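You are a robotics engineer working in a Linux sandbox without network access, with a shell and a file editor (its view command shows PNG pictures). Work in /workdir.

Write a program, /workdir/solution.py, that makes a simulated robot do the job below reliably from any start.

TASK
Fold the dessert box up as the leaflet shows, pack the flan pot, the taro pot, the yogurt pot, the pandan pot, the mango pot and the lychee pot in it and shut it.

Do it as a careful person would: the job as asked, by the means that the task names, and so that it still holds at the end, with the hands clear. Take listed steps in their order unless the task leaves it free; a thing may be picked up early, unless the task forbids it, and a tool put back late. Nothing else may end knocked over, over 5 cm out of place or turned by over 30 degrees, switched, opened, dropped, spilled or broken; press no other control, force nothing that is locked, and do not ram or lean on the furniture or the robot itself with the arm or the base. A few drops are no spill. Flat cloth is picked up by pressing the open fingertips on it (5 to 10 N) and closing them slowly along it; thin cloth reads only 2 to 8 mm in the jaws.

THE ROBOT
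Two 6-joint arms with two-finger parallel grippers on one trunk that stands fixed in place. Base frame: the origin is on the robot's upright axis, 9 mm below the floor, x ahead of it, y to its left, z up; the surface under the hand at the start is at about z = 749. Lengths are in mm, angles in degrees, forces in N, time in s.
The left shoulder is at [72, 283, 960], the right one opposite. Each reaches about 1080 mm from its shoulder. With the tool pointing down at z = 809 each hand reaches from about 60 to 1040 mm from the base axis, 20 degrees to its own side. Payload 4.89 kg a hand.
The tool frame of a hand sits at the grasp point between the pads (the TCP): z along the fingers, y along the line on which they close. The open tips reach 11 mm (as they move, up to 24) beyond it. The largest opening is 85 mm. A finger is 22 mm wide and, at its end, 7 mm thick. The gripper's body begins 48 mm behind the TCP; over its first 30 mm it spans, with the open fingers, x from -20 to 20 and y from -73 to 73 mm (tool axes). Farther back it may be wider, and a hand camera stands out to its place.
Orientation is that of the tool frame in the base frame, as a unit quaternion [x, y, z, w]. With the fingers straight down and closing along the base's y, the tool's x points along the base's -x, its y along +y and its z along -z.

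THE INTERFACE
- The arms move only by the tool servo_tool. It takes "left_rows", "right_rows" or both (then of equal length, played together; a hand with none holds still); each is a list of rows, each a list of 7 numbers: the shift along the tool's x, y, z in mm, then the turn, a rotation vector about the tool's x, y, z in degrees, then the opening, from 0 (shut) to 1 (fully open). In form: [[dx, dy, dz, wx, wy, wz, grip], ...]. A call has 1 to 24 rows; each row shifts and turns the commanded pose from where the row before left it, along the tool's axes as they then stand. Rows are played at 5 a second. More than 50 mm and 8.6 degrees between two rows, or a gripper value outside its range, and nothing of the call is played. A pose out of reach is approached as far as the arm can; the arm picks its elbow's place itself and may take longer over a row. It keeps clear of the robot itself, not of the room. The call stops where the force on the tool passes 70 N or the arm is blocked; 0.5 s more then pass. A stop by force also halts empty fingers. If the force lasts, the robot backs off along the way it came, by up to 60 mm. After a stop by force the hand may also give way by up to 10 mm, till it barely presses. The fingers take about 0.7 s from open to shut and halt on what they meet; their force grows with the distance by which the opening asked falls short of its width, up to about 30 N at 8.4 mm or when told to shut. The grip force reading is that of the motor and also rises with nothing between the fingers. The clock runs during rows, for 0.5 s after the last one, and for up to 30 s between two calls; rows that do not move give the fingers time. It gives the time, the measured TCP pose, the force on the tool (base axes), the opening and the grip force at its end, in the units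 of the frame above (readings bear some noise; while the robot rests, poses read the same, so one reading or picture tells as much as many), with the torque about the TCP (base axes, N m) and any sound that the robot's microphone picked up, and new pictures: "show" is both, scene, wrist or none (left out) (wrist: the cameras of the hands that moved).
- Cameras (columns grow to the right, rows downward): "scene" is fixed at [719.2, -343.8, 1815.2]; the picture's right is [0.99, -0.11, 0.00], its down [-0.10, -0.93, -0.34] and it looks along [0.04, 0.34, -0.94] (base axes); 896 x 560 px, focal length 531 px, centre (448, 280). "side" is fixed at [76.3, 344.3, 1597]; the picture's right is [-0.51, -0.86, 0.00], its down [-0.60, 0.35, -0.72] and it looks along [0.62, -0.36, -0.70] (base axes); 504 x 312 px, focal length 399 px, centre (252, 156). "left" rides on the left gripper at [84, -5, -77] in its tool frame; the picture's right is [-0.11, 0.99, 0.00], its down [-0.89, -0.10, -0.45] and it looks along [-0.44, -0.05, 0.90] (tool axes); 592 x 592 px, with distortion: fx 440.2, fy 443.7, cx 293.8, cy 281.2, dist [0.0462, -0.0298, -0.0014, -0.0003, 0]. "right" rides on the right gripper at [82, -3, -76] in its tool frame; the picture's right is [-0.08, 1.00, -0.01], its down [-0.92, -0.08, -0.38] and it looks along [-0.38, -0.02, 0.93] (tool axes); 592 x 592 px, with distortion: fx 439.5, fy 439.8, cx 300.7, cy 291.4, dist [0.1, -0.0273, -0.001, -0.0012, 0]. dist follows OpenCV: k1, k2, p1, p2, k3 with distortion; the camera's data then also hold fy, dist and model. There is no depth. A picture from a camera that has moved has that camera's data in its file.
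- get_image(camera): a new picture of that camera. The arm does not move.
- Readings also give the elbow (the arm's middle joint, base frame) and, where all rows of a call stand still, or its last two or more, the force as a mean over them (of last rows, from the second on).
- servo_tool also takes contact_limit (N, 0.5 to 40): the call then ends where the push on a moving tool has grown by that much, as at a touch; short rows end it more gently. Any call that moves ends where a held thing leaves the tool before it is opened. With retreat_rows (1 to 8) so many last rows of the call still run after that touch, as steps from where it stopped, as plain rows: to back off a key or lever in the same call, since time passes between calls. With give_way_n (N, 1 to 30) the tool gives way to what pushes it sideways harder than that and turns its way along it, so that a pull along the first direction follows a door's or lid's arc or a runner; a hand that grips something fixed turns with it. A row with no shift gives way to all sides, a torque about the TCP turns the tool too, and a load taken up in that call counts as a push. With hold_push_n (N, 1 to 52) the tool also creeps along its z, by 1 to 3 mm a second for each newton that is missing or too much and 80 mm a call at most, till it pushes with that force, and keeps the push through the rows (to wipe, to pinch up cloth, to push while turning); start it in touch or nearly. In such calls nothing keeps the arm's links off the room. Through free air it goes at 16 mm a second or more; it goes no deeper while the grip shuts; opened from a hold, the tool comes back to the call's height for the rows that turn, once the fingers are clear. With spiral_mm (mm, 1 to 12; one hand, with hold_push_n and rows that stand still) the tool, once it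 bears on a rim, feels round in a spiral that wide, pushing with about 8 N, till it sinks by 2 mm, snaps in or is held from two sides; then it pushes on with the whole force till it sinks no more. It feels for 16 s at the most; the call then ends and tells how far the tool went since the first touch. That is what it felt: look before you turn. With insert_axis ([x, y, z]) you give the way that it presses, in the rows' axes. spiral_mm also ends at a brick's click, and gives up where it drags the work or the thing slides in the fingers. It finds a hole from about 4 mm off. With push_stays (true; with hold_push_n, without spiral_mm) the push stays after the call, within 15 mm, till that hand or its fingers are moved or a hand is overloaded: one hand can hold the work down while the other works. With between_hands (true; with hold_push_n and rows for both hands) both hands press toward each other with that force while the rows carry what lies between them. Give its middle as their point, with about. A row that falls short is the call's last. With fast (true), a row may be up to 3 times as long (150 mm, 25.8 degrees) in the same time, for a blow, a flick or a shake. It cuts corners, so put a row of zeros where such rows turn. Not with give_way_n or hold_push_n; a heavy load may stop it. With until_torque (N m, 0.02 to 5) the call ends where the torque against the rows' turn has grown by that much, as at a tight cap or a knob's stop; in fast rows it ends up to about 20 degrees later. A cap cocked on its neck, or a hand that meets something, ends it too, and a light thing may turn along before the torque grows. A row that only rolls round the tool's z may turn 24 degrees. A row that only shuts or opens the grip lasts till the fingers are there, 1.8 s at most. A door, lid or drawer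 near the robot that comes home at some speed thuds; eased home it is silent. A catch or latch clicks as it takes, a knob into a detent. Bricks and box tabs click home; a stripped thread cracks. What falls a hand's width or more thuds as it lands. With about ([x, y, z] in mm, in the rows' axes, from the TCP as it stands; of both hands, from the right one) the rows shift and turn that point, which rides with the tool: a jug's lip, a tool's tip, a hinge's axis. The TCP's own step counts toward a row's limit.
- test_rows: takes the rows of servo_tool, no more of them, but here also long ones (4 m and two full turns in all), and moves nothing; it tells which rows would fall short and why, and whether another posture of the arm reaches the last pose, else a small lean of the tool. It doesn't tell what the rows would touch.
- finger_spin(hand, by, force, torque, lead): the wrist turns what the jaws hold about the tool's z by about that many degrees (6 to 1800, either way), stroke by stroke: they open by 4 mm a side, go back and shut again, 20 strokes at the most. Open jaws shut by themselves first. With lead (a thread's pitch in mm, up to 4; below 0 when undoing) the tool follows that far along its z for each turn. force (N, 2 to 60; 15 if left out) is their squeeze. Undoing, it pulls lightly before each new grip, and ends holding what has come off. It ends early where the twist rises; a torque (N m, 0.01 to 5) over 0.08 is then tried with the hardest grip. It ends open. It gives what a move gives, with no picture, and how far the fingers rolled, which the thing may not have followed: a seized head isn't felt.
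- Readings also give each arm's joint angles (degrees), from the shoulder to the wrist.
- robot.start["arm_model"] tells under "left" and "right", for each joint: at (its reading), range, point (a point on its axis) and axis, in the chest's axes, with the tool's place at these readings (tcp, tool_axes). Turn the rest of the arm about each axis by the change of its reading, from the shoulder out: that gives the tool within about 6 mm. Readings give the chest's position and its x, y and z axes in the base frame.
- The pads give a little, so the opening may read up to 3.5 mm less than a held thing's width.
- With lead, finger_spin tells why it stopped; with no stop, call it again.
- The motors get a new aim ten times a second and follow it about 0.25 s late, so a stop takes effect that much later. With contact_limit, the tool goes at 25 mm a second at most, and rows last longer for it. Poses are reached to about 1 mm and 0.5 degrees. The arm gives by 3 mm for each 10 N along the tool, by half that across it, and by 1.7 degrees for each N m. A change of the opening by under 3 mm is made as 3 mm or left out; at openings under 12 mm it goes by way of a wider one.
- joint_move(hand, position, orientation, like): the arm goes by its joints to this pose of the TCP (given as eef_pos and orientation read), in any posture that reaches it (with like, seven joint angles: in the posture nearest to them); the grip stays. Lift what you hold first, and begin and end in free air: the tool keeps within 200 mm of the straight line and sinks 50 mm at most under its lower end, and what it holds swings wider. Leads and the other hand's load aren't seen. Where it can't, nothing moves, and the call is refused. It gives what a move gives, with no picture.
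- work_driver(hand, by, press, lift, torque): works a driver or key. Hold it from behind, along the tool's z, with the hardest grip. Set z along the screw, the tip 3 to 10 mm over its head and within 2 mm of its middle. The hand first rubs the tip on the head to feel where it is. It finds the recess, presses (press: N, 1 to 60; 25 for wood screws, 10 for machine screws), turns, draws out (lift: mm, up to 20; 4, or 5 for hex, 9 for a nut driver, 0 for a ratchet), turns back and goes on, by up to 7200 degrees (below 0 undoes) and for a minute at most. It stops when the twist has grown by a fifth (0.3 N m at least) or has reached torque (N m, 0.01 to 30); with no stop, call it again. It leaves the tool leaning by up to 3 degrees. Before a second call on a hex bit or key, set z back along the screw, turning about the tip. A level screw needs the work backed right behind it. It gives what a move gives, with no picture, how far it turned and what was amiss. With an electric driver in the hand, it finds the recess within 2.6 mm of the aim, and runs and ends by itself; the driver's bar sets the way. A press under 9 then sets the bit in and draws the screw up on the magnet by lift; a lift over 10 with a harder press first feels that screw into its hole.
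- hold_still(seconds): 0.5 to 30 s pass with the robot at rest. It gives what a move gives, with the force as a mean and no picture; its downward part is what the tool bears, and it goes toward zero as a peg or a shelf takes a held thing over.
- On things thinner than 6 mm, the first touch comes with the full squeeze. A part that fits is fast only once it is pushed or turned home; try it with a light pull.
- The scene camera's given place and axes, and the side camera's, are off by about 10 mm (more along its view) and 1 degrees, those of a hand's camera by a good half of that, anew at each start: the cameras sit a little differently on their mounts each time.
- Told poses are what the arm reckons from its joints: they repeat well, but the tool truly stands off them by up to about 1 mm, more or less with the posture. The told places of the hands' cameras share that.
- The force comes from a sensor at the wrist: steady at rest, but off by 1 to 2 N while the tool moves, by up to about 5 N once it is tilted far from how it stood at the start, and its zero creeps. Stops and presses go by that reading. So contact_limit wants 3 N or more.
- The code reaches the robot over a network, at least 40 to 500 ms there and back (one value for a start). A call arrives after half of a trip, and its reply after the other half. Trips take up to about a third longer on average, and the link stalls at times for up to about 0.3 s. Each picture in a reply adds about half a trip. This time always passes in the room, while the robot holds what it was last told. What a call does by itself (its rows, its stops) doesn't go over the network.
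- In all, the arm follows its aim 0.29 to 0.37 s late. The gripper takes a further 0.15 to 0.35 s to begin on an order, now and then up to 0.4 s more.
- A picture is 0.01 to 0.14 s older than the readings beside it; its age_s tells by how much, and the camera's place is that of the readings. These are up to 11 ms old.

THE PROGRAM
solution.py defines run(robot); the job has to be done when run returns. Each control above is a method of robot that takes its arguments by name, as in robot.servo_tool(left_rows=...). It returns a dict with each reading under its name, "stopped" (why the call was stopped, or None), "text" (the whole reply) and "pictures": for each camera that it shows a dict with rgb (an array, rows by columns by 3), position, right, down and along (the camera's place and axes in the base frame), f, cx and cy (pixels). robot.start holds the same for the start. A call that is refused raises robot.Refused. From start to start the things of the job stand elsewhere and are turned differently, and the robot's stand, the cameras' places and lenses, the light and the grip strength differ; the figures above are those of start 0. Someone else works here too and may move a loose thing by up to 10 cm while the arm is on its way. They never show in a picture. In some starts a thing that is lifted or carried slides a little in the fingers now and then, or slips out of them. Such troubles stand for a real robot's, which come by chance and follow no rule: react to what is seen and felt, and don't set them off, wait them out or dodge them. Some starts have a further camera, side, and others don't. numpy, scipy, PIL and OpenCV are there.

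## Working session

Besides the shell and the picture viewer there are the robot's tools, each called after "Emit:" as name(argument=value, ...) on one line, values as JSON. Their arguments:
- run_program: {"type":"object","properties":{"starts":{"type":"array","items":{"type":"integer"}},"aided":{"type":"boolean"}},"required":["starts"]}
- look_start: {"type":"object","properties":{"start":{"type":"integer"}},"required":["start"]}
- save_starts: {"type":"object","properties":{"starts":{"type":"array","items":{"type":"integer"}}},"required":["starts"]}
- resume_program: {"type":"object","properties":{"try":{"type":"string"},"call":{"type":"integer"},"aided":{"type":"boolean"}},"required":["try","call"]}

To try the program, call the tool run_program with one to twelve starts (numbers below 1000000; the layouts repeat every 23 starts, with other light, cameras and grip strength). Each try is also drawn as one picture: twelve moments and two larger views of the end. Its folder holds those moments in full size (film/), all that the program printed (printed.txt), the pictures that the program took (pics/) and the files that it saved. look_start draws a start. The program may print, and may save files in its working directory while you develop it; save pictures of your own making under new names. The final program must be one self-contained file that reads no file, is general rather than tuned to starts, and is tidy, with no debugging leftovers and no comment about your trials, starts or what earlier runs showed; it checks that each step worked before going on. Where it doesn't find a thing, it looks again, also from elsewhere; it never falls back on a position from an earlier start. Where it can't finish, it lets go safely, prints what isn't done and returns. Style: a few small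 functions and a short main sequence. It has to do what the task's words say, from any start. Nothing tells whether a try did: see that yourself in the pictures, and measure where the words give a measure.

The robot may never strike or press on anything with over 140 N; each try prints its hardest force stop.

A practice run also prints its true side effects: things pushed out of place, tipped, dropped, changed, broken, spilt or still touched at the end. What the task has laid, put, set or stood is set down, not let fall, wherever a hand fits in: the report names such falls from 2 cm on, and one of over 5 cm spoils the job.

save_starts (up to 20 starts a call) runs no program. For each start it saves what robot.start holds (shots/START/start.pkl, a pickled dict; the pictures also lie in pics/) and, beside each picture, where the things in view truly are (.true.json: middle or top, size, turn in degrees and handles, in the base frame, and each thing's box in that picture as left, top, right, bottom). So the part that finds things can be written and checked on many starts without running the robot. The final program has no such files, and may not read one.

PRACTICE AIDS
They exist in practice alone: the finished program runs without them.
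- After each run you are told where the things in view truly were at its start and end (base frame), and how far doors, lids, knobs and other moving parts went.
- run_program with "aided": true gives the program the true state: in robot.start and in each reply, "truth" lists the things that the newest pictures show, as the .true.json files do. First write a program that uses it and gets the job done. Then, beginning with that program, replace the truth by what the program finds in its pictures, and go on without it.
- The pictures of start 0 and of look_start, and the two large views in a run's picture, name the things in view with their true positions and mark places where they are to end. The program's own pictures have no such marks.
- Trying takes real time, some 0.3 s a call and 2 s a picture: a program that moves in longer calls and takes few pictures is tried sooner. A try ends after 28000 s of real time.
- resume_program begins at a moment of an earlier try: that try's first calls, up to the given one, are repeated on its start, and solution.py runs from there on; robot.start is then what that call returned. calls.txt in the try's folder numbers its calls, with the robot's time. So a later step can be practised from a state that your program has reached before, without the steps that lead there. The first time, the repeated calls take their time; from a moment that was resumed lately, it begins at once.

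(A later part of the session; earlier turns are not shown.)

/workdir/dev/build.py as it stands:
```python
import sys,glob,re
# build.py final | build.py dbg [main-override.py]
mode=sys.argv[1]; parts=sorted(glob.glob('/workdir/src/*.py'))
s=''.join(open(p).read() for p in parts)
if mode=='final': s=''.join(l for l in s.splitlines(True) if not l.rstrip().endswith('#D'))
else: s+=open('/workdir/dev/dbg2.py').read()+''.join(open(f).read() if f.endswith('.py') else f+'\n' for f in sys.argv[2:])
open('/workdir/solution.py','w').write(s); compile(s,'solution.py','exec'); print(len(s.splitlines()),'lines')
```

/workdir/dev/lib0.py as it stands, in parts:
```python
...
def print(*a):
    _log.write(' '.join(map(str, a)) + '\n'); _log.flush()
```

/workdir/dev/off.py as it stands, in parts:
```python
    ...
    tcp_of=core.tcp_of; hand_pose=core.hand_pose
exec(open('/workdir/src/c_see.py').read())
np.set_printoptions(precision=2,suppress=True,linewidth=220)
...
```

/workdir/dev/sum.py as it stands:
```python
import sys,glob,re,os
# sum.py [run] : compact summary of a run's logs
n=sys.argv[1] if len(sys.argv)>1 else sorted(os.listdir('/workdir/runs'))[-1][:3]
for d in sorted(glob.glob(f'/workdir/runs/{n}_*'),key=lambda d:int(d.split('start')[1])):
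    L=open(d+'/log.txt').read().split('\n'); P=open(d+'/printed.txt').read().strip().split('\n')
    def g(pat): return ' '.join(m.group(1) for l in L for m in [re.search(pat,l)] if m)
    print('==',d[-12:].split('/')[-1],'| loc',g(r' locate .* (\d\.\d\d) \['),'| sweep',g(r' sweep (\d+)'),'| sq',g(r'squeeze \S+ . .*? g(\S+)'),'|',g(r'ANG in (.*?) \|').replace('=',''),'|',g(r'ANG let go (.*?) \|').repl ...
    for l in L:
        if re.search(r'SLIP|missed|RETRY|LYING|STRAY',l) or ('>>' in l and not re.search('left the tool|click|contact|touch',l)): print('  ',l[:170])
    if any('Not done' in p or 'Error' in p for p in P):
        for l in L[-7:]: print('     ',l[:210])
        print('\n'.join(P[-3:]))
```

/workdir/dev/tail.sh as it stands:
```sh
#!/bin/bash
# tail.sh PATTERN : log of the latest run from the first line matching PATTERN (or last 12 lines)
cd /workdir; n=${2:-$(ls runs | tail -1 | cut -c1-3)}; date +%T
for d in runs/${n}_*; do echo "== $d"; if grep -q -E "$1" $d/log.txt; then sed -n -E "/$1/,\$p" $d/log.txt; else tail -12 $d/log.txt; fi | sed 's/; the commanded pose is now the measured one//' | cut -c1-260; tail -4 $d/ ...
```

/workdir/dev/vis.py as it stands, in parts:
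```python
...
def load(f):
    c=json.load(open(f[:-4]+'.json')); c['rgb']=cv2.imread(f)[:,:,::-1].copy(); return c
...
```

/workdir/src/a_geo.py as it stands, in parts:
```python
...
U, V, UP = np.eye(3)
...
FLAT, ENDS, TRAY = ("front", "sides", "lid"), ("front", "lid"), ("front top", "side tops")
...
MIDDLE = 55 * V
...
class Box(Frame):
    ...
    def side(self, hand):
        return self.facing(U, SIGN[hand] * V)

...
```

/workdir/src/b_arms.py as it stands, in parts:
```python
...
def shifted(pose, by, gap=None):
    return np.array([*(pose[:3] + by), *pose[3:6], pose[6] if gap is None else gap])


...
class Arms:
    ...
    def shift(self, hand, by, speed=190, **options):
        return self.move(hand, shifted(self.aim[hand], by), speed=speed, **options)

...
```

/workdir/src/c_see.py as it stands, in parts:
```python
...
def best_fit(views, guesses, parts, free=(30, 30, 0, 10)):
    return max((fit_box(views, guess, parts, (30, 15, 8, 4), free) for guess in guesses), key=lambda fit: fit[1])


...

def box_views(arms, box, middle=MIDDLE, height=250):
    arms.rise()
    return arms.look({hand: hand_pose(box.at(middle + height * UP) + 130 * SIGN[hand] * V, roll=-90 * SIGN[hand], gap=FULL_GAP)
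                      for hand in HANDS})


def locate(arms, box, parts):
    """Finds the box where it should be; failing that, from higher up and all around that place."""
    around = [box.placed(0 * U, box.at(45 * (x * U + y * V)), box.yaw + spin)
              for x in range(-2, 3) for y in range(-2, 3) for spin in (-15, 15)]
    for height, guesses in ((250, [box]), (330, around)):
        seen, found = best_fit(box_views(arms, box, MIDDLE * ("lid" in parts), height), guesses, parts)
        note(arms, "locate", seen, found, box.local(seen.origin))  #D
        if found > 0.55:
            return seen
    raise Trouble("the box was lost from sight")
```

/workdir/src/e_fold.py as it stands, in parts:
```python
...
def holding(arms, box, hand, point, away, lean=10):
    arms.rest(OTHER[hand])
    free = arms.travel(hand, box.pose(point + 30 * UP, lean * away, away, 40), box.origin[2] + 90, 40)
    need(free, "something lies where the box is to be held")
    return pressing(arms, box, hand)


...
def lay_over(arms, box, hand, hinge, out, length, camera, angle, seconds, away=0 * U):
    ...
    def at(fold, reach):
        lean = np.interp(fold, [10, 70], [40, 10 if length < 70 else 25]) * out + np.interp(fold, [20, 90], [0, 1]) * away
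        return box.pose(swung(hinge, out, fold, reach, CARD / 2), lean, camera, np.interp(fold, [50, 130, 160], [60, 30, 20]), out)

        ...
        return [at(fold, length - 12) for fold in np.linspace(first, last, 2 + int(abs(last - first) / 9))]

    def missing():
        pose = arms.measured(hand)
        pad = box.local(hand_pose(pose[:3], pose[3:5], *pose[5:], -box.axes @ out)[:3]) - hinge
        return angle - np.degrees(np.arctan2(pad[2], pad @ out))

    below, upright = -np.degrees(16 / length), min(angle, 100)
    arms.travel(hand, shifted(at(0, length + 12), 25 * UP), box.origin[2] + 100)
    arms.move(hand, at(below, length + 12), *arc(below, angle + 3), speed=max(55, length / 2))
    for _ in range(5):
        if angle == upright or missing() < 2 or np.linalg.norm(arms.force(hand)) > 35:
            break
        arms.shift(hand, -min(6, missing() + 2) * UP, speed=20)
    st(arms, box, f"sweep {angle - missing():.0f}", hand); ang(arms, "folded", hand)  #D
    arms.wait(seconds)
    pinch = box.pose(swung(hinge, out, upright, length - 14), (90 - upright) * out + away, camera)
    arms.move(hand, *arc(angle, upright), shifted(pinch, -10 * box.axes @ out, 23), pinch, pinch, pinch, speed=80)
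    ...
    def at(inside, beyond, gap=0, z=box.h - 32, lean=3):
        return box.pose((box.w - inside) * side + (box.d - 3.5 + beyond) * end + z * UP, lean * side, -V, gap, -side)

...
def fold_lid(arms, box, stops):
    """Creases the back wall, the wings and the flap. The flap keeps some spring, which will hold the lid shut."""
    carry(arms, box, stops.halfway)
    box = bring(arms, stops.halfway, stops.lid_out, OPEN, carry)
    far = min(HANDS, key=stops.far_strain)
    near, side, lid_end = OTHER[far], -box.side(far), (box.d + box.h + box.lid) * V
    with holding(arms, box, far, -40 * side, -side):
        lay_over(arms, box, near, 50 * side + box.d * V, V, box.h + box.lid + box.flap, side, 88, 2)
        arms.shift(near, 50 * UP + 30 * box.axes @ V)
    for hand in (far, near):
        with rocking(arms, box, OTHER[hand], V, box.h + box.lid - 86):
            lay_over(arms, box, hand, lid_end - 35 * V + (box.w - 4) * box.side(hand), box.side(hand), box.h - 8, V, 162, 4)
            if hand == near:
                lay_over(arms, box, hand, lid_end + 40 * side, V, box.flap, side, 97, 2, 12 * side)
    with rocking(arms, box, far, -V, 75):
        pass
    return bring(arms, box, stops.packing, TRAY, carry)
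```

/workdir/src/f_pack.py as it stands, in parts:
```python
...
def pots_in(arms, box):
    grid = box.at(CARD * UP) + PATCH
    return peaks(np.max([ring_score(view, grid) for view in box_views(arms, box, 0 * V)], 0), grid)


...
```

Emit:
run_program(starts=[1,2,4,6,7,8,13,15], aided=true)

```text
start 1: the program ran to its end; ended at 591 s after 231 calls; force stops 0; side effects: none; picture: runs/040_start1/film.png
truly, at the start (base frame, mm): dessert box middle [782.0, 123.0, 739.0], turned -173.0 degrees; flan pot middle [639.0, 277.0, 749.0], turned -100.0 degrees; dessert box inside top [782.0, 121.0, 741.0], turned -173.0 degrees; taro pot middle [1025.0, -379.0, 749.0], turned -112.0 degrees; yogurt pot middle [721.0, -250.0, 749.0], turned 166.0 degrees; pandan pot middle [694.0, 408.0, 749.0], turned 22.0 degrees; mango pot middle [825.0, -269.0, 749.0], turned -137.0 degrees; lychee pot middle [841.0, 520.0, 749.0], turned -162.0 degrees; dessert box right lid wing middle [689.0, -91.0, 739.0], turned to 0.0 degrees (shut 90.0, open 0.0); dessert box right front ear middle [641.0, 207.0, 739.0], turned to -0.0 degrees (shut 90.0, open 0.0); dessert box right back ear middle [666.0, 8.0, 739.0], turned to 0.0 degrees (shut 90.0, open 0.0); dessert box inner wall middle [762.0, 285.0, 739.0], turned to -0.0 degrees (shut 90.0, open 0.0); dessert box wall top middle [766.0, 254.0, 739.0], turned to -0.0 degrees (shut 90.0, open 0.0); dessert box front wall middle [770.0, 224.0, 739.0], turned to -0.0 degrees (shut 90.0, open 0.0); dessert box right side middle [653.0, 107.0, 739.0], turned to 0.0 degrees (shut 90.0, open 0.0); dessert box lid flap middle [817.0, -164.0, 739.0], turned to 0.0 degrees (shut 90.0, open 0.0)
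truly, at the end (base frame, mm): dessert box middle [813.0, 85.0, 779.0], turned 100.0 degrees; flan pot middle [780.0, 395.0, 749.0], turned -89.0 degrees; dessert box inside top [810.0, 85.0, 779.0], turned 100.0 degrees; taro pot middle [885.0, -380.0, 749.0], turned -111.0 degrees; yogurt pot middle [721.0, -250.0, 749.0], turned 166.0 degrees; pandan pot middle [694.0, 408.0, 749.0], turned 22.0 degrees; mango pot middle [825.0, -269.0, 749.0], turned -137.0 degrees; lychee pot middle [841.0, 520.0, 749.0], turned -162.0 degrees; dessert box right lid wing middle [605.0, 169.0, 739.0], turned to 0.2 degrees (shut 90.0, open 0.0); dessert box right side middle [780.0, 183.0, 802.0], turned to 90.4 degrees (shut 90.0, open 0.0)
truly, parts that move: dessert box right lid wing turns from 90 (shut) to 0 (open) degrees: 0 at the start, 0 to 0.3 on the way, 0.2 at the end; dessert box right front ear turns from 90 (shut) to 0 (open) degrees: -0 at the start, -72.2 to 172 on the way, 89.6 at the end; dessert box right back ear turns from 90 (shut) to 0 (open) degrees: 0 at the start, -72 to 172 on the way, 93.8 at the end; dessert box inner wall turns from 90 (shut) to 0 (open) degrees: -0 at the start, -0 to 109.4 on the way, 91.5 at the end; dessert box wall top turns from 90 (shut) to 0 (open) degrees: -0 at the start, -0 to 97.9 on the way, 87.7 at the end; dessert box front wall turns from 90 (shut) to 0 (open) degrees: -0 at the start, -0.2 to 90.7 on the way, 89.5 at the end; dessert box right side turns from 90 (shut) to 0 (open) degrees: 0 at the start, 0 to 159 on the way, 90.4 at the end; dessert box lid flap turns from 90 (shut) to 0 (open) degrees: 0 at the start, -2.1 to 3 on the way, 0.6 at the end
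Not done: fold the box, pack the pots, shut the lid (a panel slipped off the finger).

start 2: the program ran to its end; ended at 651 s after 284 calls; force stops 0; side effects: none; picture: runs/040_start2/film.png
truly, at the start (base frame, mm): dessert box middle [802.0, 145.0, 735.0], turned 179.0 degrees; flan pot middle [1027.0, -151.0, 745.0], turned 78.0 degrees; dessert box inside top [802.0, 143.0, 736.0], turned 179.0 degrees; taro pot middle [597.0, 230.0, 745.0], turned 138.0 degrees; yogurt pot middle [773.0, -315.0, 745.0], turned 5.0 degrees; pandan pot middle [817.0, 434.0, 745.0], turned 109.0 degrees; mango pot middle [635.0, 329.0, 745.0], turned 144.0 degrees; lychee pot middle [979.0, -259.0, 745.0], turned 134.0 degrees; dessert box right front ear middle [668.0, 255.0, 735.0], turned to -0.0 degrees (shut 90.0, open 0.0); dessert box inner wall middle [804.0, 318.0, 735.0], turned to -0.0 degrees (shut 90.0, open 0.0); dessert box wall top middle [803.0, 286.0, 735.0], turned to -0.0 degrees (shut 90.0, open 0.0); dessert box front wall middle [803.0, 254.0, 735.0], turned to -0.0 degrees (shut 90.0, open 0.0); dessert box right side middle [667.0, 146.0, 735.0], turned to 0.0 degrees (shut 90.0, open 0.0); dessert box right lid wing middle [676.0, -70.0, 735.0], turned to 0.0 degrees (shut 90.0, open 0.0); dessert box right back ear middle [666.0, 40.0, 735.0], turned to 0.0 degrees (shut 90.0, open 0.0); dessert box left front ear middle [938.0, 252.0, 735.0], turned to -0.0 degrees (shut 90.0, open 0.0)
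truly, at the end (base frame, mm): dessert box middle [800.0, 97.0, 775.0], turned 107.0 degrees; flan pot middle [884.0, -371.0, 745.0], turned 66.0 degrees; dessert box inside top [798.0, 97.0, 775.0], turned 107.0 degrees; taro pot middle [574.0, 388.0, 745.0], turned 144.0 degrees; yogurt pot middle [773.0, -315.0, 745.0], turned 5.0 degrees; pandan pot middle [817.0, 434.0, 745.0], turned 109.0 degrees; mango pot middle [662.0, 405.0, 745.0], turned 152.0 degrees; lychee pot middle [877.0, -284.0, 745.0], turned 134.0 degrees; dessert box right side middle [755.0, 194.0, 800.0], turned to 90.4 degrees (shut 90.0, open 0.0); dessert box right lid wing middle [568.0, 156.0, 735.0], turned to 0.2 degrees (shut 90.0, open 0.0); dessert box right front ear middle [828.0, 183.0, 838.0], turned to 89.6 degrees (shut 90.0, open 0.0); dessert box right back ear middle [702.0, 148.0, 762.0], turned to 93.1 degrees (shut 90.0, open 0.0)
truly, parts that move: dessert box right front ear turns from 90 (shut) to 0 (open) degrees: -0 at the start, -70.4 to 172 on the way, 89.6 at the end; dessert box inner wall turns from 90 (shut) to 0 (open) degrees: -0 at the start, -0 to 105.8 on the way, 91.3 at the end; dessert box wall top turns from 90 (shut) to 0 (open) degrees: -0 at the start, -0 to 97.5 on the way, 87.9 at the end; dessert box front wall turns from 90 (shut) to 0 (open) degrees: -0 at the start, -0.2 to 90.5 on the way, 89.5 at the end; dessert box right side turns from 90 (shut) to 0 (open) degrees: 0 at the start, 0 to 158.5 on the way, 90.4 at the end; dessert box right lid wing turns from 90 (shut) to 0 (open) degrees: 0 at the start, 0 to 0.2 on the way, 0.2 at the end; dessert box right back ear turns from 90 (shut) to 0 (open) degrees: 0 at the start, -70.2 to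 172 on the way, 93.1 at the end; dessert box left front ear turns from 90 (shut) to 0 (open) degrees: -0 at the start, -70.9 to 172 on the way, 89.6 at the end
Not done: fold the box, pack the pots, shut the lid (a panel slipped off the finger).

start 4: the program ran to its end; ended at 580 s after 254 calls; force stops 0; side effects: none; picture: runs/040_start4/film.png
truly, at the start (base frame, mm): dessert box middle [808.0, 219.0, 738.0], turned 176.0 degrees; flan pot middle [979.0, -1.0, 749.0], turned -74.0 degrees; dessert box inside top [808.0, 218.0, 740.0], turned 176.0 degrees; taro pot middle [907.0, -181.0, 749.0], turned -3.0 degrees; yogurt pot middle [706.0, -175.0, 749.0], turned -139.0 degrees; pandan pot middle [795.0, 634.0, 749.0], turned -113.0 degrees; mango pot middle [686.0, 625.0, 749.0], turned -157.0 degrees; lychee pot middle [871.0, 536.0, 749.0], turned 86.0 degrees; dessert box right lid wing middle [675.0, 27.0, 738.0], turned to 0.0 degrees (shut 90.0, open 0.0); dessert box lid flap middle [785.0, -72.0, 738.0], turned to 0.0 degrees (shut 90.0, open 0.0); dessert box right back ear middle [672.0, 128.0, 738.0], turned to 0.0 degrees (shut 90.0, open 0.0); dessert box lid middle [793.0, 21.0, 738.0], turned to 0.0 degrees (shut 90.0, open 0.0)
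truly, at the end (base frame, mm): dessert box middle [797.0, 140.0, 779.0], turned 102.0 degrees; flan pot middle [821.0, -196.0, 749.0], turned -82.0 degrees; dessert box inside top [795.0, 139.0, 779.0], turned 102.0 degrees; taro pot middle [868.0, -276.0, 749.0], turned -4.0 degrees; yogurt pot middle [726.0, -212.0, 749.0], turned 76.0 degrees; pandan pot middle [795.0, 634.0, 749.0], turned -113.0 degrees; mango pot middle [686.0, 625.0, 749.0], turned -157.0 degrees; lychee pot middle [871.0, 536.0, 749.0], turned 86.0 degrees; dessert box right lid wing middle [586.0, 214.0, 741.0], turned to 6.8 degrees (shut 90.0, open 0.0); dessert box right side middle [762.0, 237.0, 800.0], turned to 90.5 degrees (shut 90.0, open 0.0); dessert box right back ear middle [708.0, 197.0, 762.0], turned to 92.0 degrees (shut 90.0, open 0.0); dessert box right front ear middle [830.0, 221.0, 838.0], turned to 89.6 degrees (shut 90.0, open 0.0)
truly, parts that move: dessert box right lid wing turns from 90 (shut) to 0 (open) degrees: 0 at the start, 0 to 6.8 on the way, 6.8 at the end; dessert box lid flap turns from 90 (shut) to 0 (open) degrees: 0 at the start, -3.4 to 2.4 on the way, 0.3 at the end; dessert box right back ear turns from 90 (shut) to 0 (open) degrees: 0 at the start, -76.5 to 172 on the way, 92 at the end; dessert box lid turns from 90 (shut) to 0 (open) degrees: 0 at the start, -0.1 to 0 on the way, -0 at the end; dessert box inner wall turns from 90 (shut) to 0 (open) degrees: -0 at the start, -0 to 108.7 on the way, 89.1 at the end; dessert box wall top turns from 90 (shut) to 0 (open) degrees: -0 at the start, -0 to 98.4 on the way, 90.1 at the end; dessert box front wall turns from 90 (shut) to 0 (open) degrees: -0 at the start, -0.5 to 90.7 on the way,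 89.4 at the end; dessert box left front ear turns from 90 (shut) to 0 (open) degrees: -0 at the start, -77.8 to 172 on the way, 89.6 at the end
Not done: fold the box, pack the pots, shut the lid (a panel slipped off the finger).

start 6: the program ran to its end; ended at 898 s after 404 calls; force stops 0; side effects: none; picture: runs/040_start6/film.png
truly, at the start (base frame, mm): dessert box middle [746.0, -188.0, 745.0], turned 177.0 degrees; flan pot middle [769.0, 230.0, 757.0], turned 7.0 degrees; dessert box inside top [746.0, -190.0, 747.0], turned 177.0 degrees; taro pot middle [601.0, -584.0, 757.0], turned -51.0 degrees; yogurt pot middle [764.0, -659.0, 757.0], turned -78.0 degrees; pandan pot middle [664.0, -696.0, 757.0], turned 151.0 degrees; mango pot middle [966.0, -10.0, 757.0], turned -22.0 degrees; lychee pot middle [828.0, 85.0, 757.0], turned 46.0 degrees; dessert box right front ear middle [627.0, -76.0, 745.0], turned to -0.0 degrees (shut 90.0, open 0.0); dessert box right lid wing middle [621.0, -391.0, 745.0], turned to 0.0 degrees (shut 90.0, open 0.0); dessert box lid flap middle [730.0, -490.0, 745.0], turned to 0.0 degrees (shut 90.0, open 0.0); dessert box inner wall middle [755.0, -25.0, 745.0], turned to -0.0 degrees (shut 90.0, open 0.0); dessert box lid middle [735.0, -394.0, 745.0], turned to 0.0 degrees (shut 90.0, open 0.0); dessert box wall top middle [753.0, -54.0, 745.0], turned to -0.0 degrees (shut 90.0, open 0.0); dessert box front wall middle [752.0, -83.0, 745.0], turned to -0.0 degrees (shut 90.0, open 0.0); dessert box right side middle [621.0, -182.0, 745.0], turned to 0.0 degrees (shut 90.0, open 0.0)
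truly, at the end (base frame, mm): dessert box middle [734.0, -82.0, 745.0], turned 76.0 degrees; flan pot middle [761.0, -32.0, 760.0], turned 69.0 degrees; dessert box inside top [732.0, -81.0, 747.0], turned 76.0 degrees; taro pot middle [682.0, -127.0, 760.0], turned -48.0 degrees; yogurt pot middle [733.0, -140.0, 760.0], turned -77.0 degrees; pandan pot middle [696.0, -73.0, 760.0], turned 152.0 degrees; mango pot middle [707.0, -18.0, 760.0], turned 16.0 degrees; lychee pot middle [747.0, -87.0, 760.0], turned 37.0 degrees; dessert box left side middle [710.0, -178.0, 771.0], turned to 90.3 degrees (shut 90.0, open 0.0); dessert box left lid wing middle [707.0, -170.0, 775.0], turned to 97.8 degrees (shut 90.0, open 0.0); dessert box left back ear middle [643.0, -131.0, 771.0], turned to 89.5 degrees (shut 90.0, open 0.0)
truly, parts that move: dessert box right front ear turns from 90 (shut) to 0 (open) degrees: -0 at the start, -76 to 172 on the way, 89.6 at the end; dessert box right lid wing turns from 90 (shut) to 0 (open) degrees: 0 at the start, 0 to 168.3 on the way, 97.7 at the end; dessert box lid flap turns from 90 (shut) to 0 (open) degrees: 0 at the start, -0.4 to 106.9 on the way, 85.3 at the end; dessert box inner wall turns from 90 (shut) to 0 (open) degrees: -0 at the start, -0 to 109.3 on the way, 90.4 at the end; dessert box lid turns from 90 (shut) to 0 (open) degrees: 0 at the start, -0.2 to 94.4 on the way, 94.4 at the end; dessert box wall top turns from 90 (shut) to 0 (open) degrees: -0 at the start, -0 to 97.8 on the way, 88.8 at the end; dessert box front wall turns from 90 (shut) to 0 (open) degrees: -0 at the start, -0.5 to 90.6 on the way, 89.5 at the end; dessert box right side turns from 90 (shut) to 0 (open) degrees: 0 at the start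, 0 to 160.2 on the way, 90.5 at the end

start 7: the program ran to its end; ended at 599 s after 268 calls; force stops 0; side effects: none; picture: runs/040_start7/film.png
truly, at the start (base frame, mm): dessert box middle [762.0, 18.0, 735.0], turned 169.0 degrees; flan pot middle [697.0, -361.0, 745.0], turned -146.0 degrees; dessert box inside top [762.0, 16.0, 737.0], turned 169.0 degrees; taro pot middle [836.0, 301.0, 745.0], turned 54.0 degrees; yogurt pot middle [984.0, 250.0, 745.0], turned -53.0 degrees; pandan pot middle [939.0, -393.0, 745.0], turned 134.0 degrees; mango pot middle [666.0, 263.0, 745.0], turned -154.0 degrees; lychee pot middle [1020.0, -211.0, 745.0], turned -120.0 degrees; dessert box right front ear middle [655.0, 150.0, 735.0], turned to -0.0 degrees (shut 90.0, open 0.0); dessert box right lid wing middle [603.0, -164.0, 735.0], turned to 0.0 degrees (shut 90.0, open 0.0); dessert box inner wall middle [794.0, 177.0, 735.0], turned to -0.0 degrees (shut 90.0, open 0.0); dessert box right side middle [633.0, 43.0, 735.0], turned to 0.0 degrees (shut 90.0, open 0.0); dessert box wall top middle [788.0, 149.0, 735.0], turned to -0.0 degrees (shut 90.0, open 0.0); dessert box right back ear middle [613.0, -60.0, 735.0], turned to 0.0 degrees (shut 90.0, open 0.0); dessert box front wall middle [783.0, 121.0, 735.0], turned to -0.0 degrees (shut 90.0, open 0.0); dessert box lid middle [721.0, -185.0, 735.0], turned to 0.0 degrees (shut 90.0, open 0.0)
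truly, at the end (base frame, mm): dessert box middle [806.0, -35.0, 735.0], turned 82.0 degrees; flan pot middle [697.0, -361.0, 745.0], turned -146.0 degrees; dessert box inside top [804.0, -34.0, 737.0], turned 82.0 degrees; taro pot middle [836.0, 301.0, 745.0], turned 54.0 degrees; yogurt pot middle [885.0, 373.0, 745.0], turned -46.0 degrees; pandan pot middle [885.0, -411.0, 745.0], turned 133.0 degrees; mango pot middle [669.0, 292.0, 745.0], turned -152.0 degrees; lychee pot middle [875.0, -325.0, 745.0], turned -125.0 degrees; dessert box left lid wing middle [597.0, -126.0, 797.0], turned to 0.1 degrees (shut 90.0, open 0.0); dessert box right lid wing middle [631.0, 112.0, 797.0], turned to 0.3 degrees (shut 90.0, open 0.0)
truly, parts that move: dessert box right front ear turns from 90 (shut) to 0 (open) degrees: -0 at the start, -78.7 to 172 on the way, 89.6 at the end; dessert box right lid wing turns from 90 (shut) to 0 (open) degrees: 0 at the start, 0 to 0.3 on the way, 0.3 at the end; dessert box inner wall turns from 90 (shut) to 0 (open) degrees: -0 at the start, -0 to 105.4 on the way, 87.9 at the end; dessert box right side turns from 90 (shut) to 0 (open) degrees: 0 at the start, 0 to 160.9 on the way, 90.6 at the end; dessert box wall top turns from 90 (shut) to 0 (open) degrees: -0 at the start, -0 to 98.5 on the way, 91.3 at the end; dessert box right back ear turns from 90 (shut) to 0 (open) degrees: 0 at the start, -78.8 to 172 on the way, 92 at the end; dessert box front wall turns from 90 (shut) to 0 (open) degrees: -0 at the start, -0.6 to 90.7 on the way, 89.4 at the end; dessert box lid turns from 90 (shut) to 0 (open) degrees: 0 at the start, 0 to 6.9 on the way, 3.9 at the end
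Not done: fold the box, pack the pots, shut the lid (a panel slipped off the finger).

start 8: the program ran to its end; ended at 555 s after 243 calls; force stops 0; side effects: none; picture: runs/040_start8/film.png
truly, at the start (base frame, mm): dessert box middle [794.0, 6.0, 737.0], turned -166.0 degrees; flan pot middle [833.0, -483.0, 747.0], turned 159.0 degrees; dessert box inside top [795.0, 4.0, 739.0], turned -166.0 degrees; taro pot middle [919.0, -401.0, 747.0], turned 70.0 degrees; yogurt pot middle [765.0, 305.0, 747.0], turned 95.0 degrees; pandan pot middle [939.0, 282.0, 747.0], turned 81.0 degrees; mango pot middle [758.0, -396.0, 747.0], turned 13.0 degrees; lychee pot middle [902.0, 429.0, 747.0], turned -77.0 degrees; dessert box right lid wing middle [729.0, -231.0, 737.0], turned to 0.0 degrees (shut 90.0, open 0.0); dessert box lid flap middle [870.0, -292.0, 737.0], turned to -0.0 degrees (shut 90.0, open 0.0); dessert box lid middle [846.0, -198.0, 737.0], turned to -0.0 degrees (shut 90.0, open 0.0); dessert box right back ear middle [691.0, -127.0, 737.0], turned to 0.0 degrees (shut 90.0, open 0.0); dessert box back wall middle [821.0, -99.0, 737.0], turned to -0.0 degrees (shut 90.0, open 0.0); dessert box right front ear middle [640.0, 75.0, 737.0], turned to -0.0 degrees (shut 90.0, open 0.0); dessert box inner wall middle [752.0, 174.0, 737.0], turned to -0.0 degrees (shut 90.0, open 0.0); dessert box wall top middle [760.0, 142.0, 737.0], turned to -0.0 degrees (shut 90.0, open 0.0)
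truly, at the end (base frame, mm): dessert box middle [845.0, -57.0, 775.0], turned 79.0 degrees; flan pot middle [833.0, -483.0, 747.0], turned 159.0 degrees; dessert box inside top [843.0, -56.0, 775.0], turned 79.0 degrees; taro pot middle [884.0, -402.0, 747.0], turned 71.0 degrees; yogurt pot middle [765.0, 305.0, 747.0], turned 95.0 degrees; pandan pot middle [876.0, 284.0, 747.0], turned 81.0 degrees; mango pot middle [758.0, -396.0, 747.0], turned 13.0 degrees; lychee pot middle [902.0, 429.0, 747.0], turned -77.0 degrees; dessert box left lid wing middle [623.0, -138.0, 737.0], turned to 0.0 degrees (shut 90.0, open 0.0)
truly, parts that move: dessert box right lid wing turns from 90 (shut) to 0 (open) degrees: 0 at the start, 0 to 0.3 on the way, 0.3 at the end; dessert box lid flap turns from 90 (shut) to 0 (open) degrees: -0 at the start, -0 to 4 on the way, 0.7 at the end; dessert box lid turns from 90 (shut) to 0 (open) degrees: -0 at the start, -0.4 to -0 on the way, -0.1 at the end; dessert box right back ear turns from 90 (shut) to 0 (open) degrees: 0 at the start, -73.4 to 172 on the way, 91.5 at the end; dessert box back wall turns from 90 (shut) to 0 (open) degrees: -0 at the start, -0 to 77.2 on the way, 29.2 at the end; dessert box right front ear turns from 90 (shut) to 0 (open) degrees: -0 at the start, -73.8 to 172 on the way, 89.6 at the end; dessert box inner wall turns from 90 (shut) to 0 (open) degrees: -0 at the start, -0 to 103.5 on the way, 89.7 at the end; dessert box wall top turns from 90 (shut) to 0 (open) degrees: -0 at the start, -0 to 98.5 on the way, 89.6 at the end
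Not done: fold the box, pack the pots, shut the lid (a panel slipped off the finger).

start 13: the program ran to its end; ended at 553 s after 249 calls; force stops 0; side effects: none; picture: runs/040_start13/film.png
truly, at the start (base frame, mm): dessert box middle [761.0, -253.0, 746.0], turned 144.0 degrees; flan pot middle [926.0, 147.0, 757.0], turned -33.0 degrees; dessert box inside top [759.0, -255.0, 748.0], turned 144.0 degrees; taro pot middle [666.0, 112.0, 757.0], turned -139.0 degrees; yogurt pot middle [868.0, -566.0, 757.0], turned 39.0 degrees; pandan pot middle [528.0, -619.0, 757.0], turned -15.0 degrees; mango pot middle [783.0, -665.0, 757.0], turned -50.0 degrees; lychee pot middle [820.0, 44.0, 757.0], turned -126.0 degrees; dessert box right lid wing middle [548.0, -352.0, 746.0], turned to 0.0 degrees (shut 90.0, open 0.0); dessert box lid flap middle [586.0, -492.0, 746.0], turned to -0.0 degrees (shut 90.0, open 0.0); dessert box lid middle [641.0, -416.0, 746.0], turned to 0.0 degrees (shut 90.0, open 0.0); dessert box right front ear middle [722.0, -96.0, 746.0], turned to -0.0 degrees (shut 90.0, open 0.0); dessert box right back ear middle [600.0, -263.0, 746.0], turned to 0.0 degrees (shut 90.0, open 0.0); dessert box right side middle [660.0, -180.0, 746.0], turned to 0.0 degrees (shut 90.0, open 0.0); dessert box back wall middle [699.0, -337.0, 746.0], turned to -0.0 degrees (shut 90.0, open 0.0); dessert box left lid wing middle [731.0, -485.0, 746.0], turned to 0.0 degrees (shut 90.0, open 0.0)
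truly, at the end (base frame, mm): dessert box middle [790.0, -172.0, 746.0], turned 77.0 degrees; flan pot middle [852.0, 179.0, 757.0], turned -32.0 degrees; dessert box inside top [789.0, -171.0, 748.0], turned 77.0 degrees; taro pot middle [700.0, 171.0, 757.0], turned -133.0 degrees; yogurt pot middle [868.0, -566.0, 757.0], turned 39.0 degrees; pandan pot middle [528.0, -619.0, 757.0], turned -15.0 degrees; mango pot middle [783.0, -665.0, 757.0], turned -50.0 degrees; lychee pot middle [773.0, 228.0, 757.0], turned -125.0 degrees; dessert box left lid wing middle [583.0, -239.0, 811.0], turned to 0.2 degrees (shut 90.0, open 0.0); dessert box left side middle [768.0, -267.0, 772.0], turned to 90.6 degrees (shut 90.0, open 0.0); dessert box left back ear middle [703.0, -223.0, 771.0], turned to 92.6 degrees (shut 90.0, open 0.0); dessert box lid flap middle [534.0, -112.0, 860.0], turned to 0.7 degrees (shut 90.0, open 0.0); dessert box lid middle [611.0, -130.0, 810.0], turned to 3.9 degrees (shut 90.0, open 0.0); dessert box left front ear middle [847.0, -255.0, 771.0], turned to 89.6 degrees (shut 90.0, open 0.0); dessert box back wall middle [693.0, -149.0, 758.0], turned to 28.6 degrees (shut 90.0, open 0.0)
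truly, parts that move: dessert box right lid wing turns from 90 (shut) to 0 (open) degrees: 0 at the start, 0 to 0.1 on the way, 0.1 at the end; dessert box lid flap turns from 90 (shut) to 0 (open) degrees: -0 at the start, -1.3 to 2.4 on the way, 0.7 at the end; dessert box lid turns from 90 (shut) to 0 (open) degrees: 0 at the start, 0 to 6 on the way, 3.9 at the end; dessert box right front ear turns from 90 (shut) to 0 (open) degrees: -0 at the start, -78.1 to 172 on the way, 89.6 at the end; dessert box right back ear turns from 90 (shut) to 0 (open) degrees: 0 at the start, -78.3 to 172 on the way, 89.9 at the end; dessert box right side turns from 90 (shut) to 0 (open) degrees: 0 at the start, 0 to 160.7 on the way, 90.6 at the end; dessert box back wall turns from 90 (shut) to 0 (open) degrees: -0 at the start, -0 to 73.7 on the way, 28.6 at the end; dessert box left lid wing turns from 90 (shut) to 0 (open) degrees: 0 at the start, 0 to 0.2 on the way, 0.2 at the end
Not done: fold the box, pack the pots, shut the lid (a panel slipped off the finger).

start 15: the program ran to its end; ended at 571 s after 238 calls; force stops 0; side effects: none; picture: runs/040_start15/film.png
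truly, at the start (base frame, mm): dessert box middle [829.0, -3.0, 738.0], turned 143.0 degrees; flan pot middle [775.0, 369.0, 748.0], turned 82.0 degrees; dessert box inside top [828.0, -4.0, 739.0], turned 143.0 degrees; taro pot middle [852.0, 356.0, 748.0], turned -80.0 degrees; yogurt pot middle [717.0, -452.0, 748.0], turned -135.0 degrees; pandan pot middle [649.0, 320.0, 748.0], turned -95.0 degrees; mango pot middle [911.0, -429.0, 748.0], turned -175.0 degrees; lychee pot middle [763.0, -323.0, 748.0], turned -116.0 degrees; dessert box left lid wing middle [795.0, -239.0, 738.0], turned to 0.0 degrees (shut 90.0, open 0.0); dessert box lid flap middle [646.0, -241.0, 738.0], turned to 0.0 degrees (shut 90.0, open 0.0); dessert box lid middle [704.0, -166.0, 738.0], turned to 0.0 degrees (shut 90.0, open 0.0); dessert box left back ear middle [867.0, -164.0, 738.0], turned to 0.0 degrees (shut 90.0, open 0.0); dessert box back wall middle [765.0, -86.0, 738.0], turned to -0.0 degrees (shut 90.0, open 0.0); dessert box right lid wing middle [609.0, -97.0, 738.0], turned to 0.0 degrees (shut 90.0, open 0.0); dessert box left side middle [930.0, -81.0, 738.0], turned to 0.0 degrees (shut 90.0, open 0.0); dessert box right side middle [727.0, 75.0, 738.0], turned to 0.0 degrees (shut 90.0, open 0.0)
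truly, at the end (base frame, mm): dessert box middle [822.0, -55.0, 738.0], turned 81.0 degrees; flan pot middle [775.0, 369.0, 748.0], turned 82.0 degrees; dessert box inside top [820.0, -55.0, 739.0], turned 81.0 degrees; taro pot middle [852.0, 356.0, 748.0], turned -80.0 degrees; yogurt pot middle [717.0, -452.0, 748.0], turned -135.0 degrees; pandan pot middle [649.0, 320.0, 748.0], turned -95.0 degrees; mango pot middle [911.0, -429.0, 748.0], turned -175.0 degrees; lychee pot middle [788.0, -370.0, 748.0], turned -115.0 degrees; dessert box left lid wing middle [615.0, -141.0, 801.0], turned to 0.1 degrees (shut 90.0, open 0.0)
truly, parts that move: dessert box left lid wing turns from 90 (shut) to 0 (open) degrees: 0 at the start, 0 to 0.1 on the way, 0.1 at the end; dessert box lid flap turns from 90 (shut) to 0 (open) degrees: 0 at the start, -0.1 to 1.5 on the way, 0.6 at the end; dessert box lid turns from 90 (shut) to 0 (open) degrees: 0 at the start, 0 to 5.8 on the way, 3.1 at the end; dessert box left back ear turns from 90 (shut) to 0 (open) degrees: 0 at the start, -42.4 to 172 on the way, 93.4 at the end; dessert box back wall turns from 90 (shut) to 0 (open) degrees: -0 at the start, -0.4 to 71.3 on the way, 27.1 at the end; dessert box right lid wing turns from 90 (shut) to 0 (open) degrees: 0 at the start, 0 to 0.2 on the way, 0.2 at the end; dessert box left side turns from 90 (shut) to 0 (open) degrees: 0 at the start, 0 to 160.4 on the way, 90.5 at the end; dessert box right side turns from 90 (shut) to 0 (open) degrees: 0 at the start, 0 to 160.6 on the way, 90.6 at the end
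Not done: fold the box, pack the pots, shut the lid (a panel slipped off the finger).
```

```bash
cd /workdir && python3 dev/sum.py
```

```text
== 040_start1 | loc 0.94 0.60 0.60 0.80 | sweep 156 158 91 90 161 | sq 9.6 |  | 
      >>#206 the left forearm leant on something, up to 10 N
      >>#208 the left forearm leant on something, up to 9 N
      >>#209 the left forearm leant on something, up to 10 N
      #211 t528 ANG released bw=42 fw=90 iw=92 lf=1 rbe=94 rfe=90 rs=90 wt=88 | [825.  87. 739. 100.   0.]
         >>#213 stopped in row 3 (left hand): the held thing left the tool; the commanded pose is now the measured one
      #219 t548 hold r [-25.3 180.7   4.4] e[-0.3  0.8 14.9] F[-3.3  8.  30.2] g0.0
      #222 t561 sweep 161 l [ 54.4 230.8  14.6] e[ 0.3 -0.   0.7] F[-0.1  1.2 -0.1] g20.7
      #223 t561 ANG folded bw=32 lbe=93 ls=90 lf=1 rbe=94 | [813.  85. 779. 100.  32.]
      #225 t570 pinch l [ 92.3 230.7  35. ] e[ 0.1 -0.2  0.4] F[-1.2  0.7  0. ] g0.0
      
Not done: fold the box, pack the pots, shut the lid (a panel slipped off the finger).
== 040_start2 | loc 0.87 0.87 0.76 0.77 0.66 | sweep 156 158 92 90 164 | sq 9.1 |  | 
   #53 t89 pot missed 0 [568.  292.  733.7] 85.00
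      >>#258 the left forearm leant on something, up to 6 N
      >>#259 the left forearm leant on something, up to 15 N
      >>#261 the left forearm leant on something, up to 9 N
      >>#262 the left forearm leant on something, up to 8 N
      #264 t593 ANG released bw=42 fw=90 iw=91 lf=1 rbe=94 rfe=90 rs=90 wt=88 | [812. 100. 735. 107.   0.]
         >>#266 stopped in row 3 (left hand): the held thing left the tool; the commanded pose is now the measured one
      #272 t612 hold r [-24.5 202.2   3.5] e[ 0.5  0.8 14. ] F[-1.1  9.  28.5] g0.0
      #275 t624 sweep 164 l [ 55.9 252.6  14. ] e[ 0.2  0.2 -0.6] F[-0.2 -1.1  0.7] g21.7
      #276 t624 ANG folded bw=30 lbe=94 ls=91 lf=1 rbe=93 | [800.  97. 775. 107.  30.]
      #278 t634 pinch l [ 96.7 252.7  37. ] e[ 0.9  0.3 -0.2] F[-0.3 -0.8  0.3] g0.0
      
Not done: fold the box, pack the pots, shut the lid (a panel slipped off the finger).
== 040_start4 | loc 1.00 0.93 0.59 0.59 0.79 | sweep 161 163 91 90 160 | sq 9.2 |  | 
   #57 t108 pot missed 2 [ 768.  -166.   736.7] 85.30
      >>#229 the left forearm leant on something, up to 14 N
      >>#231 the left forearm leant on something, up to 11 N
      >>#232 the left forearm leant on something, up to 11 N
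      #234 t523 ANG released bw=42 fw=89 iw=89 rbe=93 rfe=90 rs=90 wt=90 | [810. 142. 738. 102.   0.]
         >>#236 stopped in row 3 (left hand): the held thing left the tool; the commanded pose is now the measured one
      #242 t540 hold r [-25.4 185.7   4.3] e[-0.4  0.8 14.8] F[-2.3  8.2 30.1] g0.0
      #245 t551 sweep 160 l [ 60.1 236.7  13.6] e[0.8 0.8 0.9] F[1.1 0.8 0.4] g21.3
      #246 t551 ANG folded bw=32 lbe=92 ls=91 rbe=92 rlw=7 | [797. 140. 779. 102.  32.]
      #248 t560 pinch l [ 94.5 236.4  30.1] e[ 0.6  0.6 -0.2] F[-1.  -0.7 -0.5] g0.0
      
Not done: fold the box, pack the pots, shut the lid (a panel slipped off the finger).
== 040_start6 | loc 0.86 0.96 0.56 0.58 0.62 1.00 1.00 1.00 | sweep 162 162 91 90 167 168 94 | sq 9.2 | bw88 fw89 iw90 lbe90 lfe90 l79 lf107 wt89 | bw88 fw90 iw90 lbe90 lfe90 l94 lf85 wt89
== 040_start7 | loc 0.77 0.35 0.77 0.33 0.78 0.47 0.83 | sweep 160 163 92 90 162 | sq 9.2 |  | 
      >>#240 the right forearm leant on something, up to 15 N
      >>#241 the right forearm leant on something, up to 17 N
      >>#243 the right forearm leant on something, up to 12 N
      >>#244 the right forearm leant on something, up to 11 N
         >>#248 stopped in row 3 (right hand): the held thing left the tool; the commanded pose is now the measured one
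      #254 t562 hold l [ 24.7 196.4   3.8] e[-0.3  0.9 14.3] F[ 3.6  8.8 31.4] g0.0
      #257 t573 sweep 162 r [-63.5 246.1  12.8] e[-0.6 -0.4  0.1] F[-0.   0.2  0.1] g21.2
      #258 t573 ANG folded bw=27 lbe=90 l=4 lf=1 rbe=92 rs=91 | [794. -33. 779.  82.  30.]
      #260 t582 pinch r [-98.4 246.2  30.5] e[-1.3 -0.2  0.6] F[ 1.4  0.  -0.6] g0.0
         >>#262 stopped in row 4 (left hand): the held thing left the tool; the commanded pose is now the measured one
      
Not done: fold the box, pack the pots, shut the lid (a panel slipped off the finger).
== 040_start8 | loc 0.94 0.35 0.71 0.35 0.72 0.61 | sweep 159 157 92 90 163 | sq 9.5 |  | 
      >>#217 the right forearm leant on something, up to 12 N
      >>#218 the right forearm leant on something, up to 13 N
      >>#220 the right forearm leant on something, up to 9 N
      >>#221 the right forearm leant on something, up to 8 N
      #223 t501 ANG released bw=41 fw=90 iw=90 lbe=92 lfe=90 ls=90 lf=1 wt=90 | [856. -58. 737.  79.   0.]
         >>#225 stopped in row 3 (right hand): the held thing left the tool; the commanded pose is now the measured one
      #231 t520 hold l [ 25.5 197.8   4. ] e[ 0.5  1.4 14.5] F[ 2.5  8.2 28.9] g0.0
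      #234 t531 sweep 163 r [-50.9 248.3  14.9] e[-0.1  0.8 -0.1] F[-0.6  0.1  0.8] g21.6
      #235 t531 ANG folded bw=29 lbe=92 lf=1 rbe=92 rs=90 | [845. -56. 775.  79.  29.]
      #237 t540 pinch r [-92.6 247.8  39.3] e[-0.4  0.4  0.5] F[ 0.9 -0.6 -0.4] g0.0
      
Not done: fold the box, pack the pots, shut the lid (a panel slipped off the finger).
== 040_start13 | loc 0.81 0.81 0.71 0.67 0.66 | sweep 162 163 91 90 162 | sq 9.1 |  | 
      >>#224 the right forearm leant on something, up to 14 N
      >>#226 the right forearm leant on something, up to 11 N
      >>#227 the right forearm leant on something, up to 11 N
      #229 t500 ANG released bw=37 fw=89 iw=90 lbe=93 lfe=90 ls=91 lf=1 wt=89 | [ 791. -172.  746.   77.    0.]
         >>#231 stopped in row 3 (right hand): the held thing left the tool; the commanded pose is now the measured one
      #237 t516 hold l [ 25.6 189.7   4. ] e[ 0.6  0.1 14.5] F[ 2.3  7.3 28.3] g0.0
      #240 t528 sweep 162 r [-55.3 240.9  12.7] e[-0.5  0.3 -0.1] F[ 0.1  0.5 -0.5] g20.9
      #241 t528 ANG folded bw=29 lbe=93 l=2 lf=1 rbe=90 rs=91 | [ 779. -169.  788.   77.   31.]
      #243 t537 pinch r [-90.2 240.5  30.4] e[-0.8 -0.   0. ] F[ 1.2  0.5 -1.4] g0.0
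      
Not done: fold the box, pack the pots, shut the lid (a panel slipped off the finger).
== 040_start15 | loc 0.85 0.81 0.53 0.82 0.53 0.82 0.66 | sweep 163 163 92 90 162 | sq 9.1 |  | 
      >>#210 the right forearm leant on something, up to 12 N
      >>#211 the right forearm leant on something, up to 11 N
      >>#213 the right forearm leant on something, up to 11 N
      >>#214 the right forearm leant on something, up to 9 N
         >>#218 stopped in row 3 (right hand): the held thing left the tool; the commanded pose is now the measured one
      #224 t529 hold l [ 25.6 192.4   3.4] e[ 0.6  0.6 13.9] F[ 3.   9.3 30.6] g0.0
      #227 t542 sweep 162 r [-56.5 242.6  13.4] e[-0.4 -0.2  0.2] F[-0.3 -1.5  0.1] g21.3
      #228 t542 ANG folded bw=28 lbe=93 l=2 lf=1 rbe=91 rs=91 | [811. -54. 780.  81.  30.]
      #230 t550 pinch r [-92.7 242.3  32.5] e[-0.7 -0.5  0.5] F[ 0.5 -0.6 -0.2] g0.0
         >>#232 stopped in row 4 (left hand): the held thing left the tool; the commanded pose is now the measured one
      
Not done: fold the box, pack the pots, shut the lid (a panel slipped off the finger).
```

```bash
cd /workdir && python3 - <<'E'
import pickle,numpy as np
s=pickle.load(open('shots/0/start.pkl','rb'))
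m=s['arm_model']['left']
print({k:v for k,v in m.items() if k!='joints'} if isinstance(m,dict) else m)
if 'joints' in m:
    for j in m['joints']: print(j)
E
for s in 1 8 15; do grep -E -A9 "locate" runs/040_start$s/log.txt | tail -10 | cut -c1-170 | grep -v leant; done; ls runs/040_start15/pics | grep scene.png | tail -4;  ls runs/040_start2/pics | grep scene.png | tail -4
```

```text
{'at': [-5.06, 8.19, 0.0, 92.63, 100.84, 89.99, -5.02], 'range': [[-170.0, 170.0], [-95.0, 112.0], [0.0, 0.0], [2.0, 164.0], [-66.0, 273.0], [-170.0, 170.0], [-175.0, 175.0]], 'point': [[60.0, 420.0, 0.0], [72.2, 282.5, 0.0], [72.2, 282.5, 0.0], [121.0, 418.4, 420.7], [504.5, 452.3, 347.1], [515.7, 325.8, 347.1], [615.3, 334.6, 247.1]], 'axis': [[0.0, 0.0, -1.0], [-0.0882, 0.9961, 0.0], [0.0, 0.0, 0.0], [-0.0882, 0.9961, 0.0], [0.0882, -0.9961, 0.0], [0.9961, 0.0882, 0.0002], [-0.0003, 0.0001, 1.0]], 'slides': [False, False, False, False, False, False, False], 'tcp': [615.4, 334.6, 105.0], 'tool_axes': [[-1.0, -0.0007, -0.0003], [-0.0007, 1.0, -0.0001], [0.0003, -0.0001, -1.0]]}
#199 t492 locate [820.4  85.5 737.8] 97.58 [102.   73.5  55.6] TRUE [ 1.4 -0.8] 0.42 0.80 [-0.3  3.3  0. ]
#203 t505 hold l [40.8 -0.5  3.5] e[ 0.8 -0.5 14. ] F[ 0.8  4.6 25.3] g41.7
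#206 t518 sweep 90 r [-49.7  54.1 236.9] e[ 0.3  3.3 -0.3] F[-3.5  7.3  0.4] g45.6
#207 t518 ANG folded bw=79 fw=90 iw=92 lf=-2 rbe=95 rfe=90 rs=90 wt=88 | [825.  87. 739. 100.   0.]
#209 t524 pinch r [-49.2  82.4 226.4] e[0.8 1.  0.8] F[1.3 0.3 1.3] g3.6
#211 t528 ANG released bw=42 fw=90 iw=92 lf=1 rbe=94 rfe=90 rs=90 wt=88 | [825.  87. 739. 100.   0.]
   >>#213 stopped in row 3 (left hand): the held thing left the tool; the commanded pose is now the measured one
#211 t467 locate [846.7 -56.4 735.6] 87.09 [102.7  77.6  59.8] TRUE [-0.7  0.7] -0.09 0.61 [ 0.8 -2.6  0. ]
#215 t479 hold r [-39.9  -1.1   4. ] e[ 0.1 -1.1 14.5] F[ 0.6  3.6 25.4] g41.7
#218 t490 sweep 90 l [ 50.2  57.6 255.5] e[0.2 2.9 1.6] F[1.1 7.6 0.9] g46.8
#219 t490 ANG folded bw=76 fw=90 iw=90 lbe=92 lfe=90 ls=90 lf=3 wt=90 | [856. -58. 737.  79.   0.]
#221 t495 pinch l [ 50.4  87.4 242.5] e[0.4 1.3 0.2] F[ 0.6  1.1 -1.2] g5.6
#223 t501 ANG released bw=41 fw=90 iw=90 lbe=92 lfe=90 ls=90 lf=1 wt=90 | [856. -58. 737.  79.   0.]
#204 t474 locate [810.2 -49.9 736.8] 88.48 [101.4  78.4  52.9] TRUE [-1.1 -1.8] -0.48 0.66 [1.1 3.1 0. ]
#208 t487 hold r [-40.   -0.3   3.3] e[ 0.  -0.3 13.8] F[-0.2  3.  24.7] g42.1
#211 t499 sweep 90 l [ 51.2  58.3 242.5] e[1.2 2.6 1. ] F[4.1 6.8 1.5] g45.5
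#212 t499 ANG folded bw=71 fw=90 iw=90 lbe=94 lfe=90 ls=90 wt=89 | [823. -56. 738.  81.   0.]
#214 t505 pinch l [ 50.8  87.8 230.7] e[0.8 1.4 0.7] F[ 1.9  0.2 -0.1] g5.7
#216 t510 ANG released bw=30 fw=90 iw=90 lbe=94 lfe=90 ls=90 lf=1 wt=89 | [823. -56. 738.  81.   0.]
000_scene.png
000_scene.png
```

```bash
cd /workdir && python3 - <<'E'
s=open('src/e_fold.py').read()
s=s.replace("with holding(arms, box, far, -40 * side, -side):","with holding(arms, box, far, -35 * side, -side, 22):")
s=s.replace("""        arms.shift(near, 50 * UP + 30 * box.axes @ V)
""","""        arms.shift(near, 50 * UP + 30 * box.axes @ V)
    box = locate(arms, box, TRAY)
""")
s=s.replace("shifted(at(0, length + 12), 25 * UP)","shifted(at(0, length + 20), 25 * UP)").replace("at(below, length + 12)","at(below, length + 20)")
s=s.replace("box.side(hand), box.h - 8, V, 162, 4)","box.side(hand), box.h - 10, V, 162, 4)")
open('src/e_fold.py','w').write(s)
s=open('src/c_see.py').read()
s=s.replace('''    for height, guesses in ((250, [box]), (330, around)):
        seen, found = best_fit(box_views(arms, box, MIDDLE * ("lid" in parts), height), guesses, parts)
''','''    middle, height = (MIDDLE, 330) if "lid" in parts else (0 * V, 250)
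    for higher, guesses in ((0, [box]), (50, around)):
        seen, found = best_fit(box_views(arms, box, middle, height + higher), guesses, parts)
''')
s=s.replace("def box_views(arms, box, middle=MIDDLE, height=250):","def box_views(arms, box, middle=0 * V, height=250):")
open('src/c_see.py','w').write(s)
s=open('src/f_pack.py').read()
s=s.replace("box_views(arms, box, 0 * V)","box_views(arms, box)")
open('src/f_pack.py','w').write(s)
E
python3 dev/build.py dbg
```

```text
1139 lines
```

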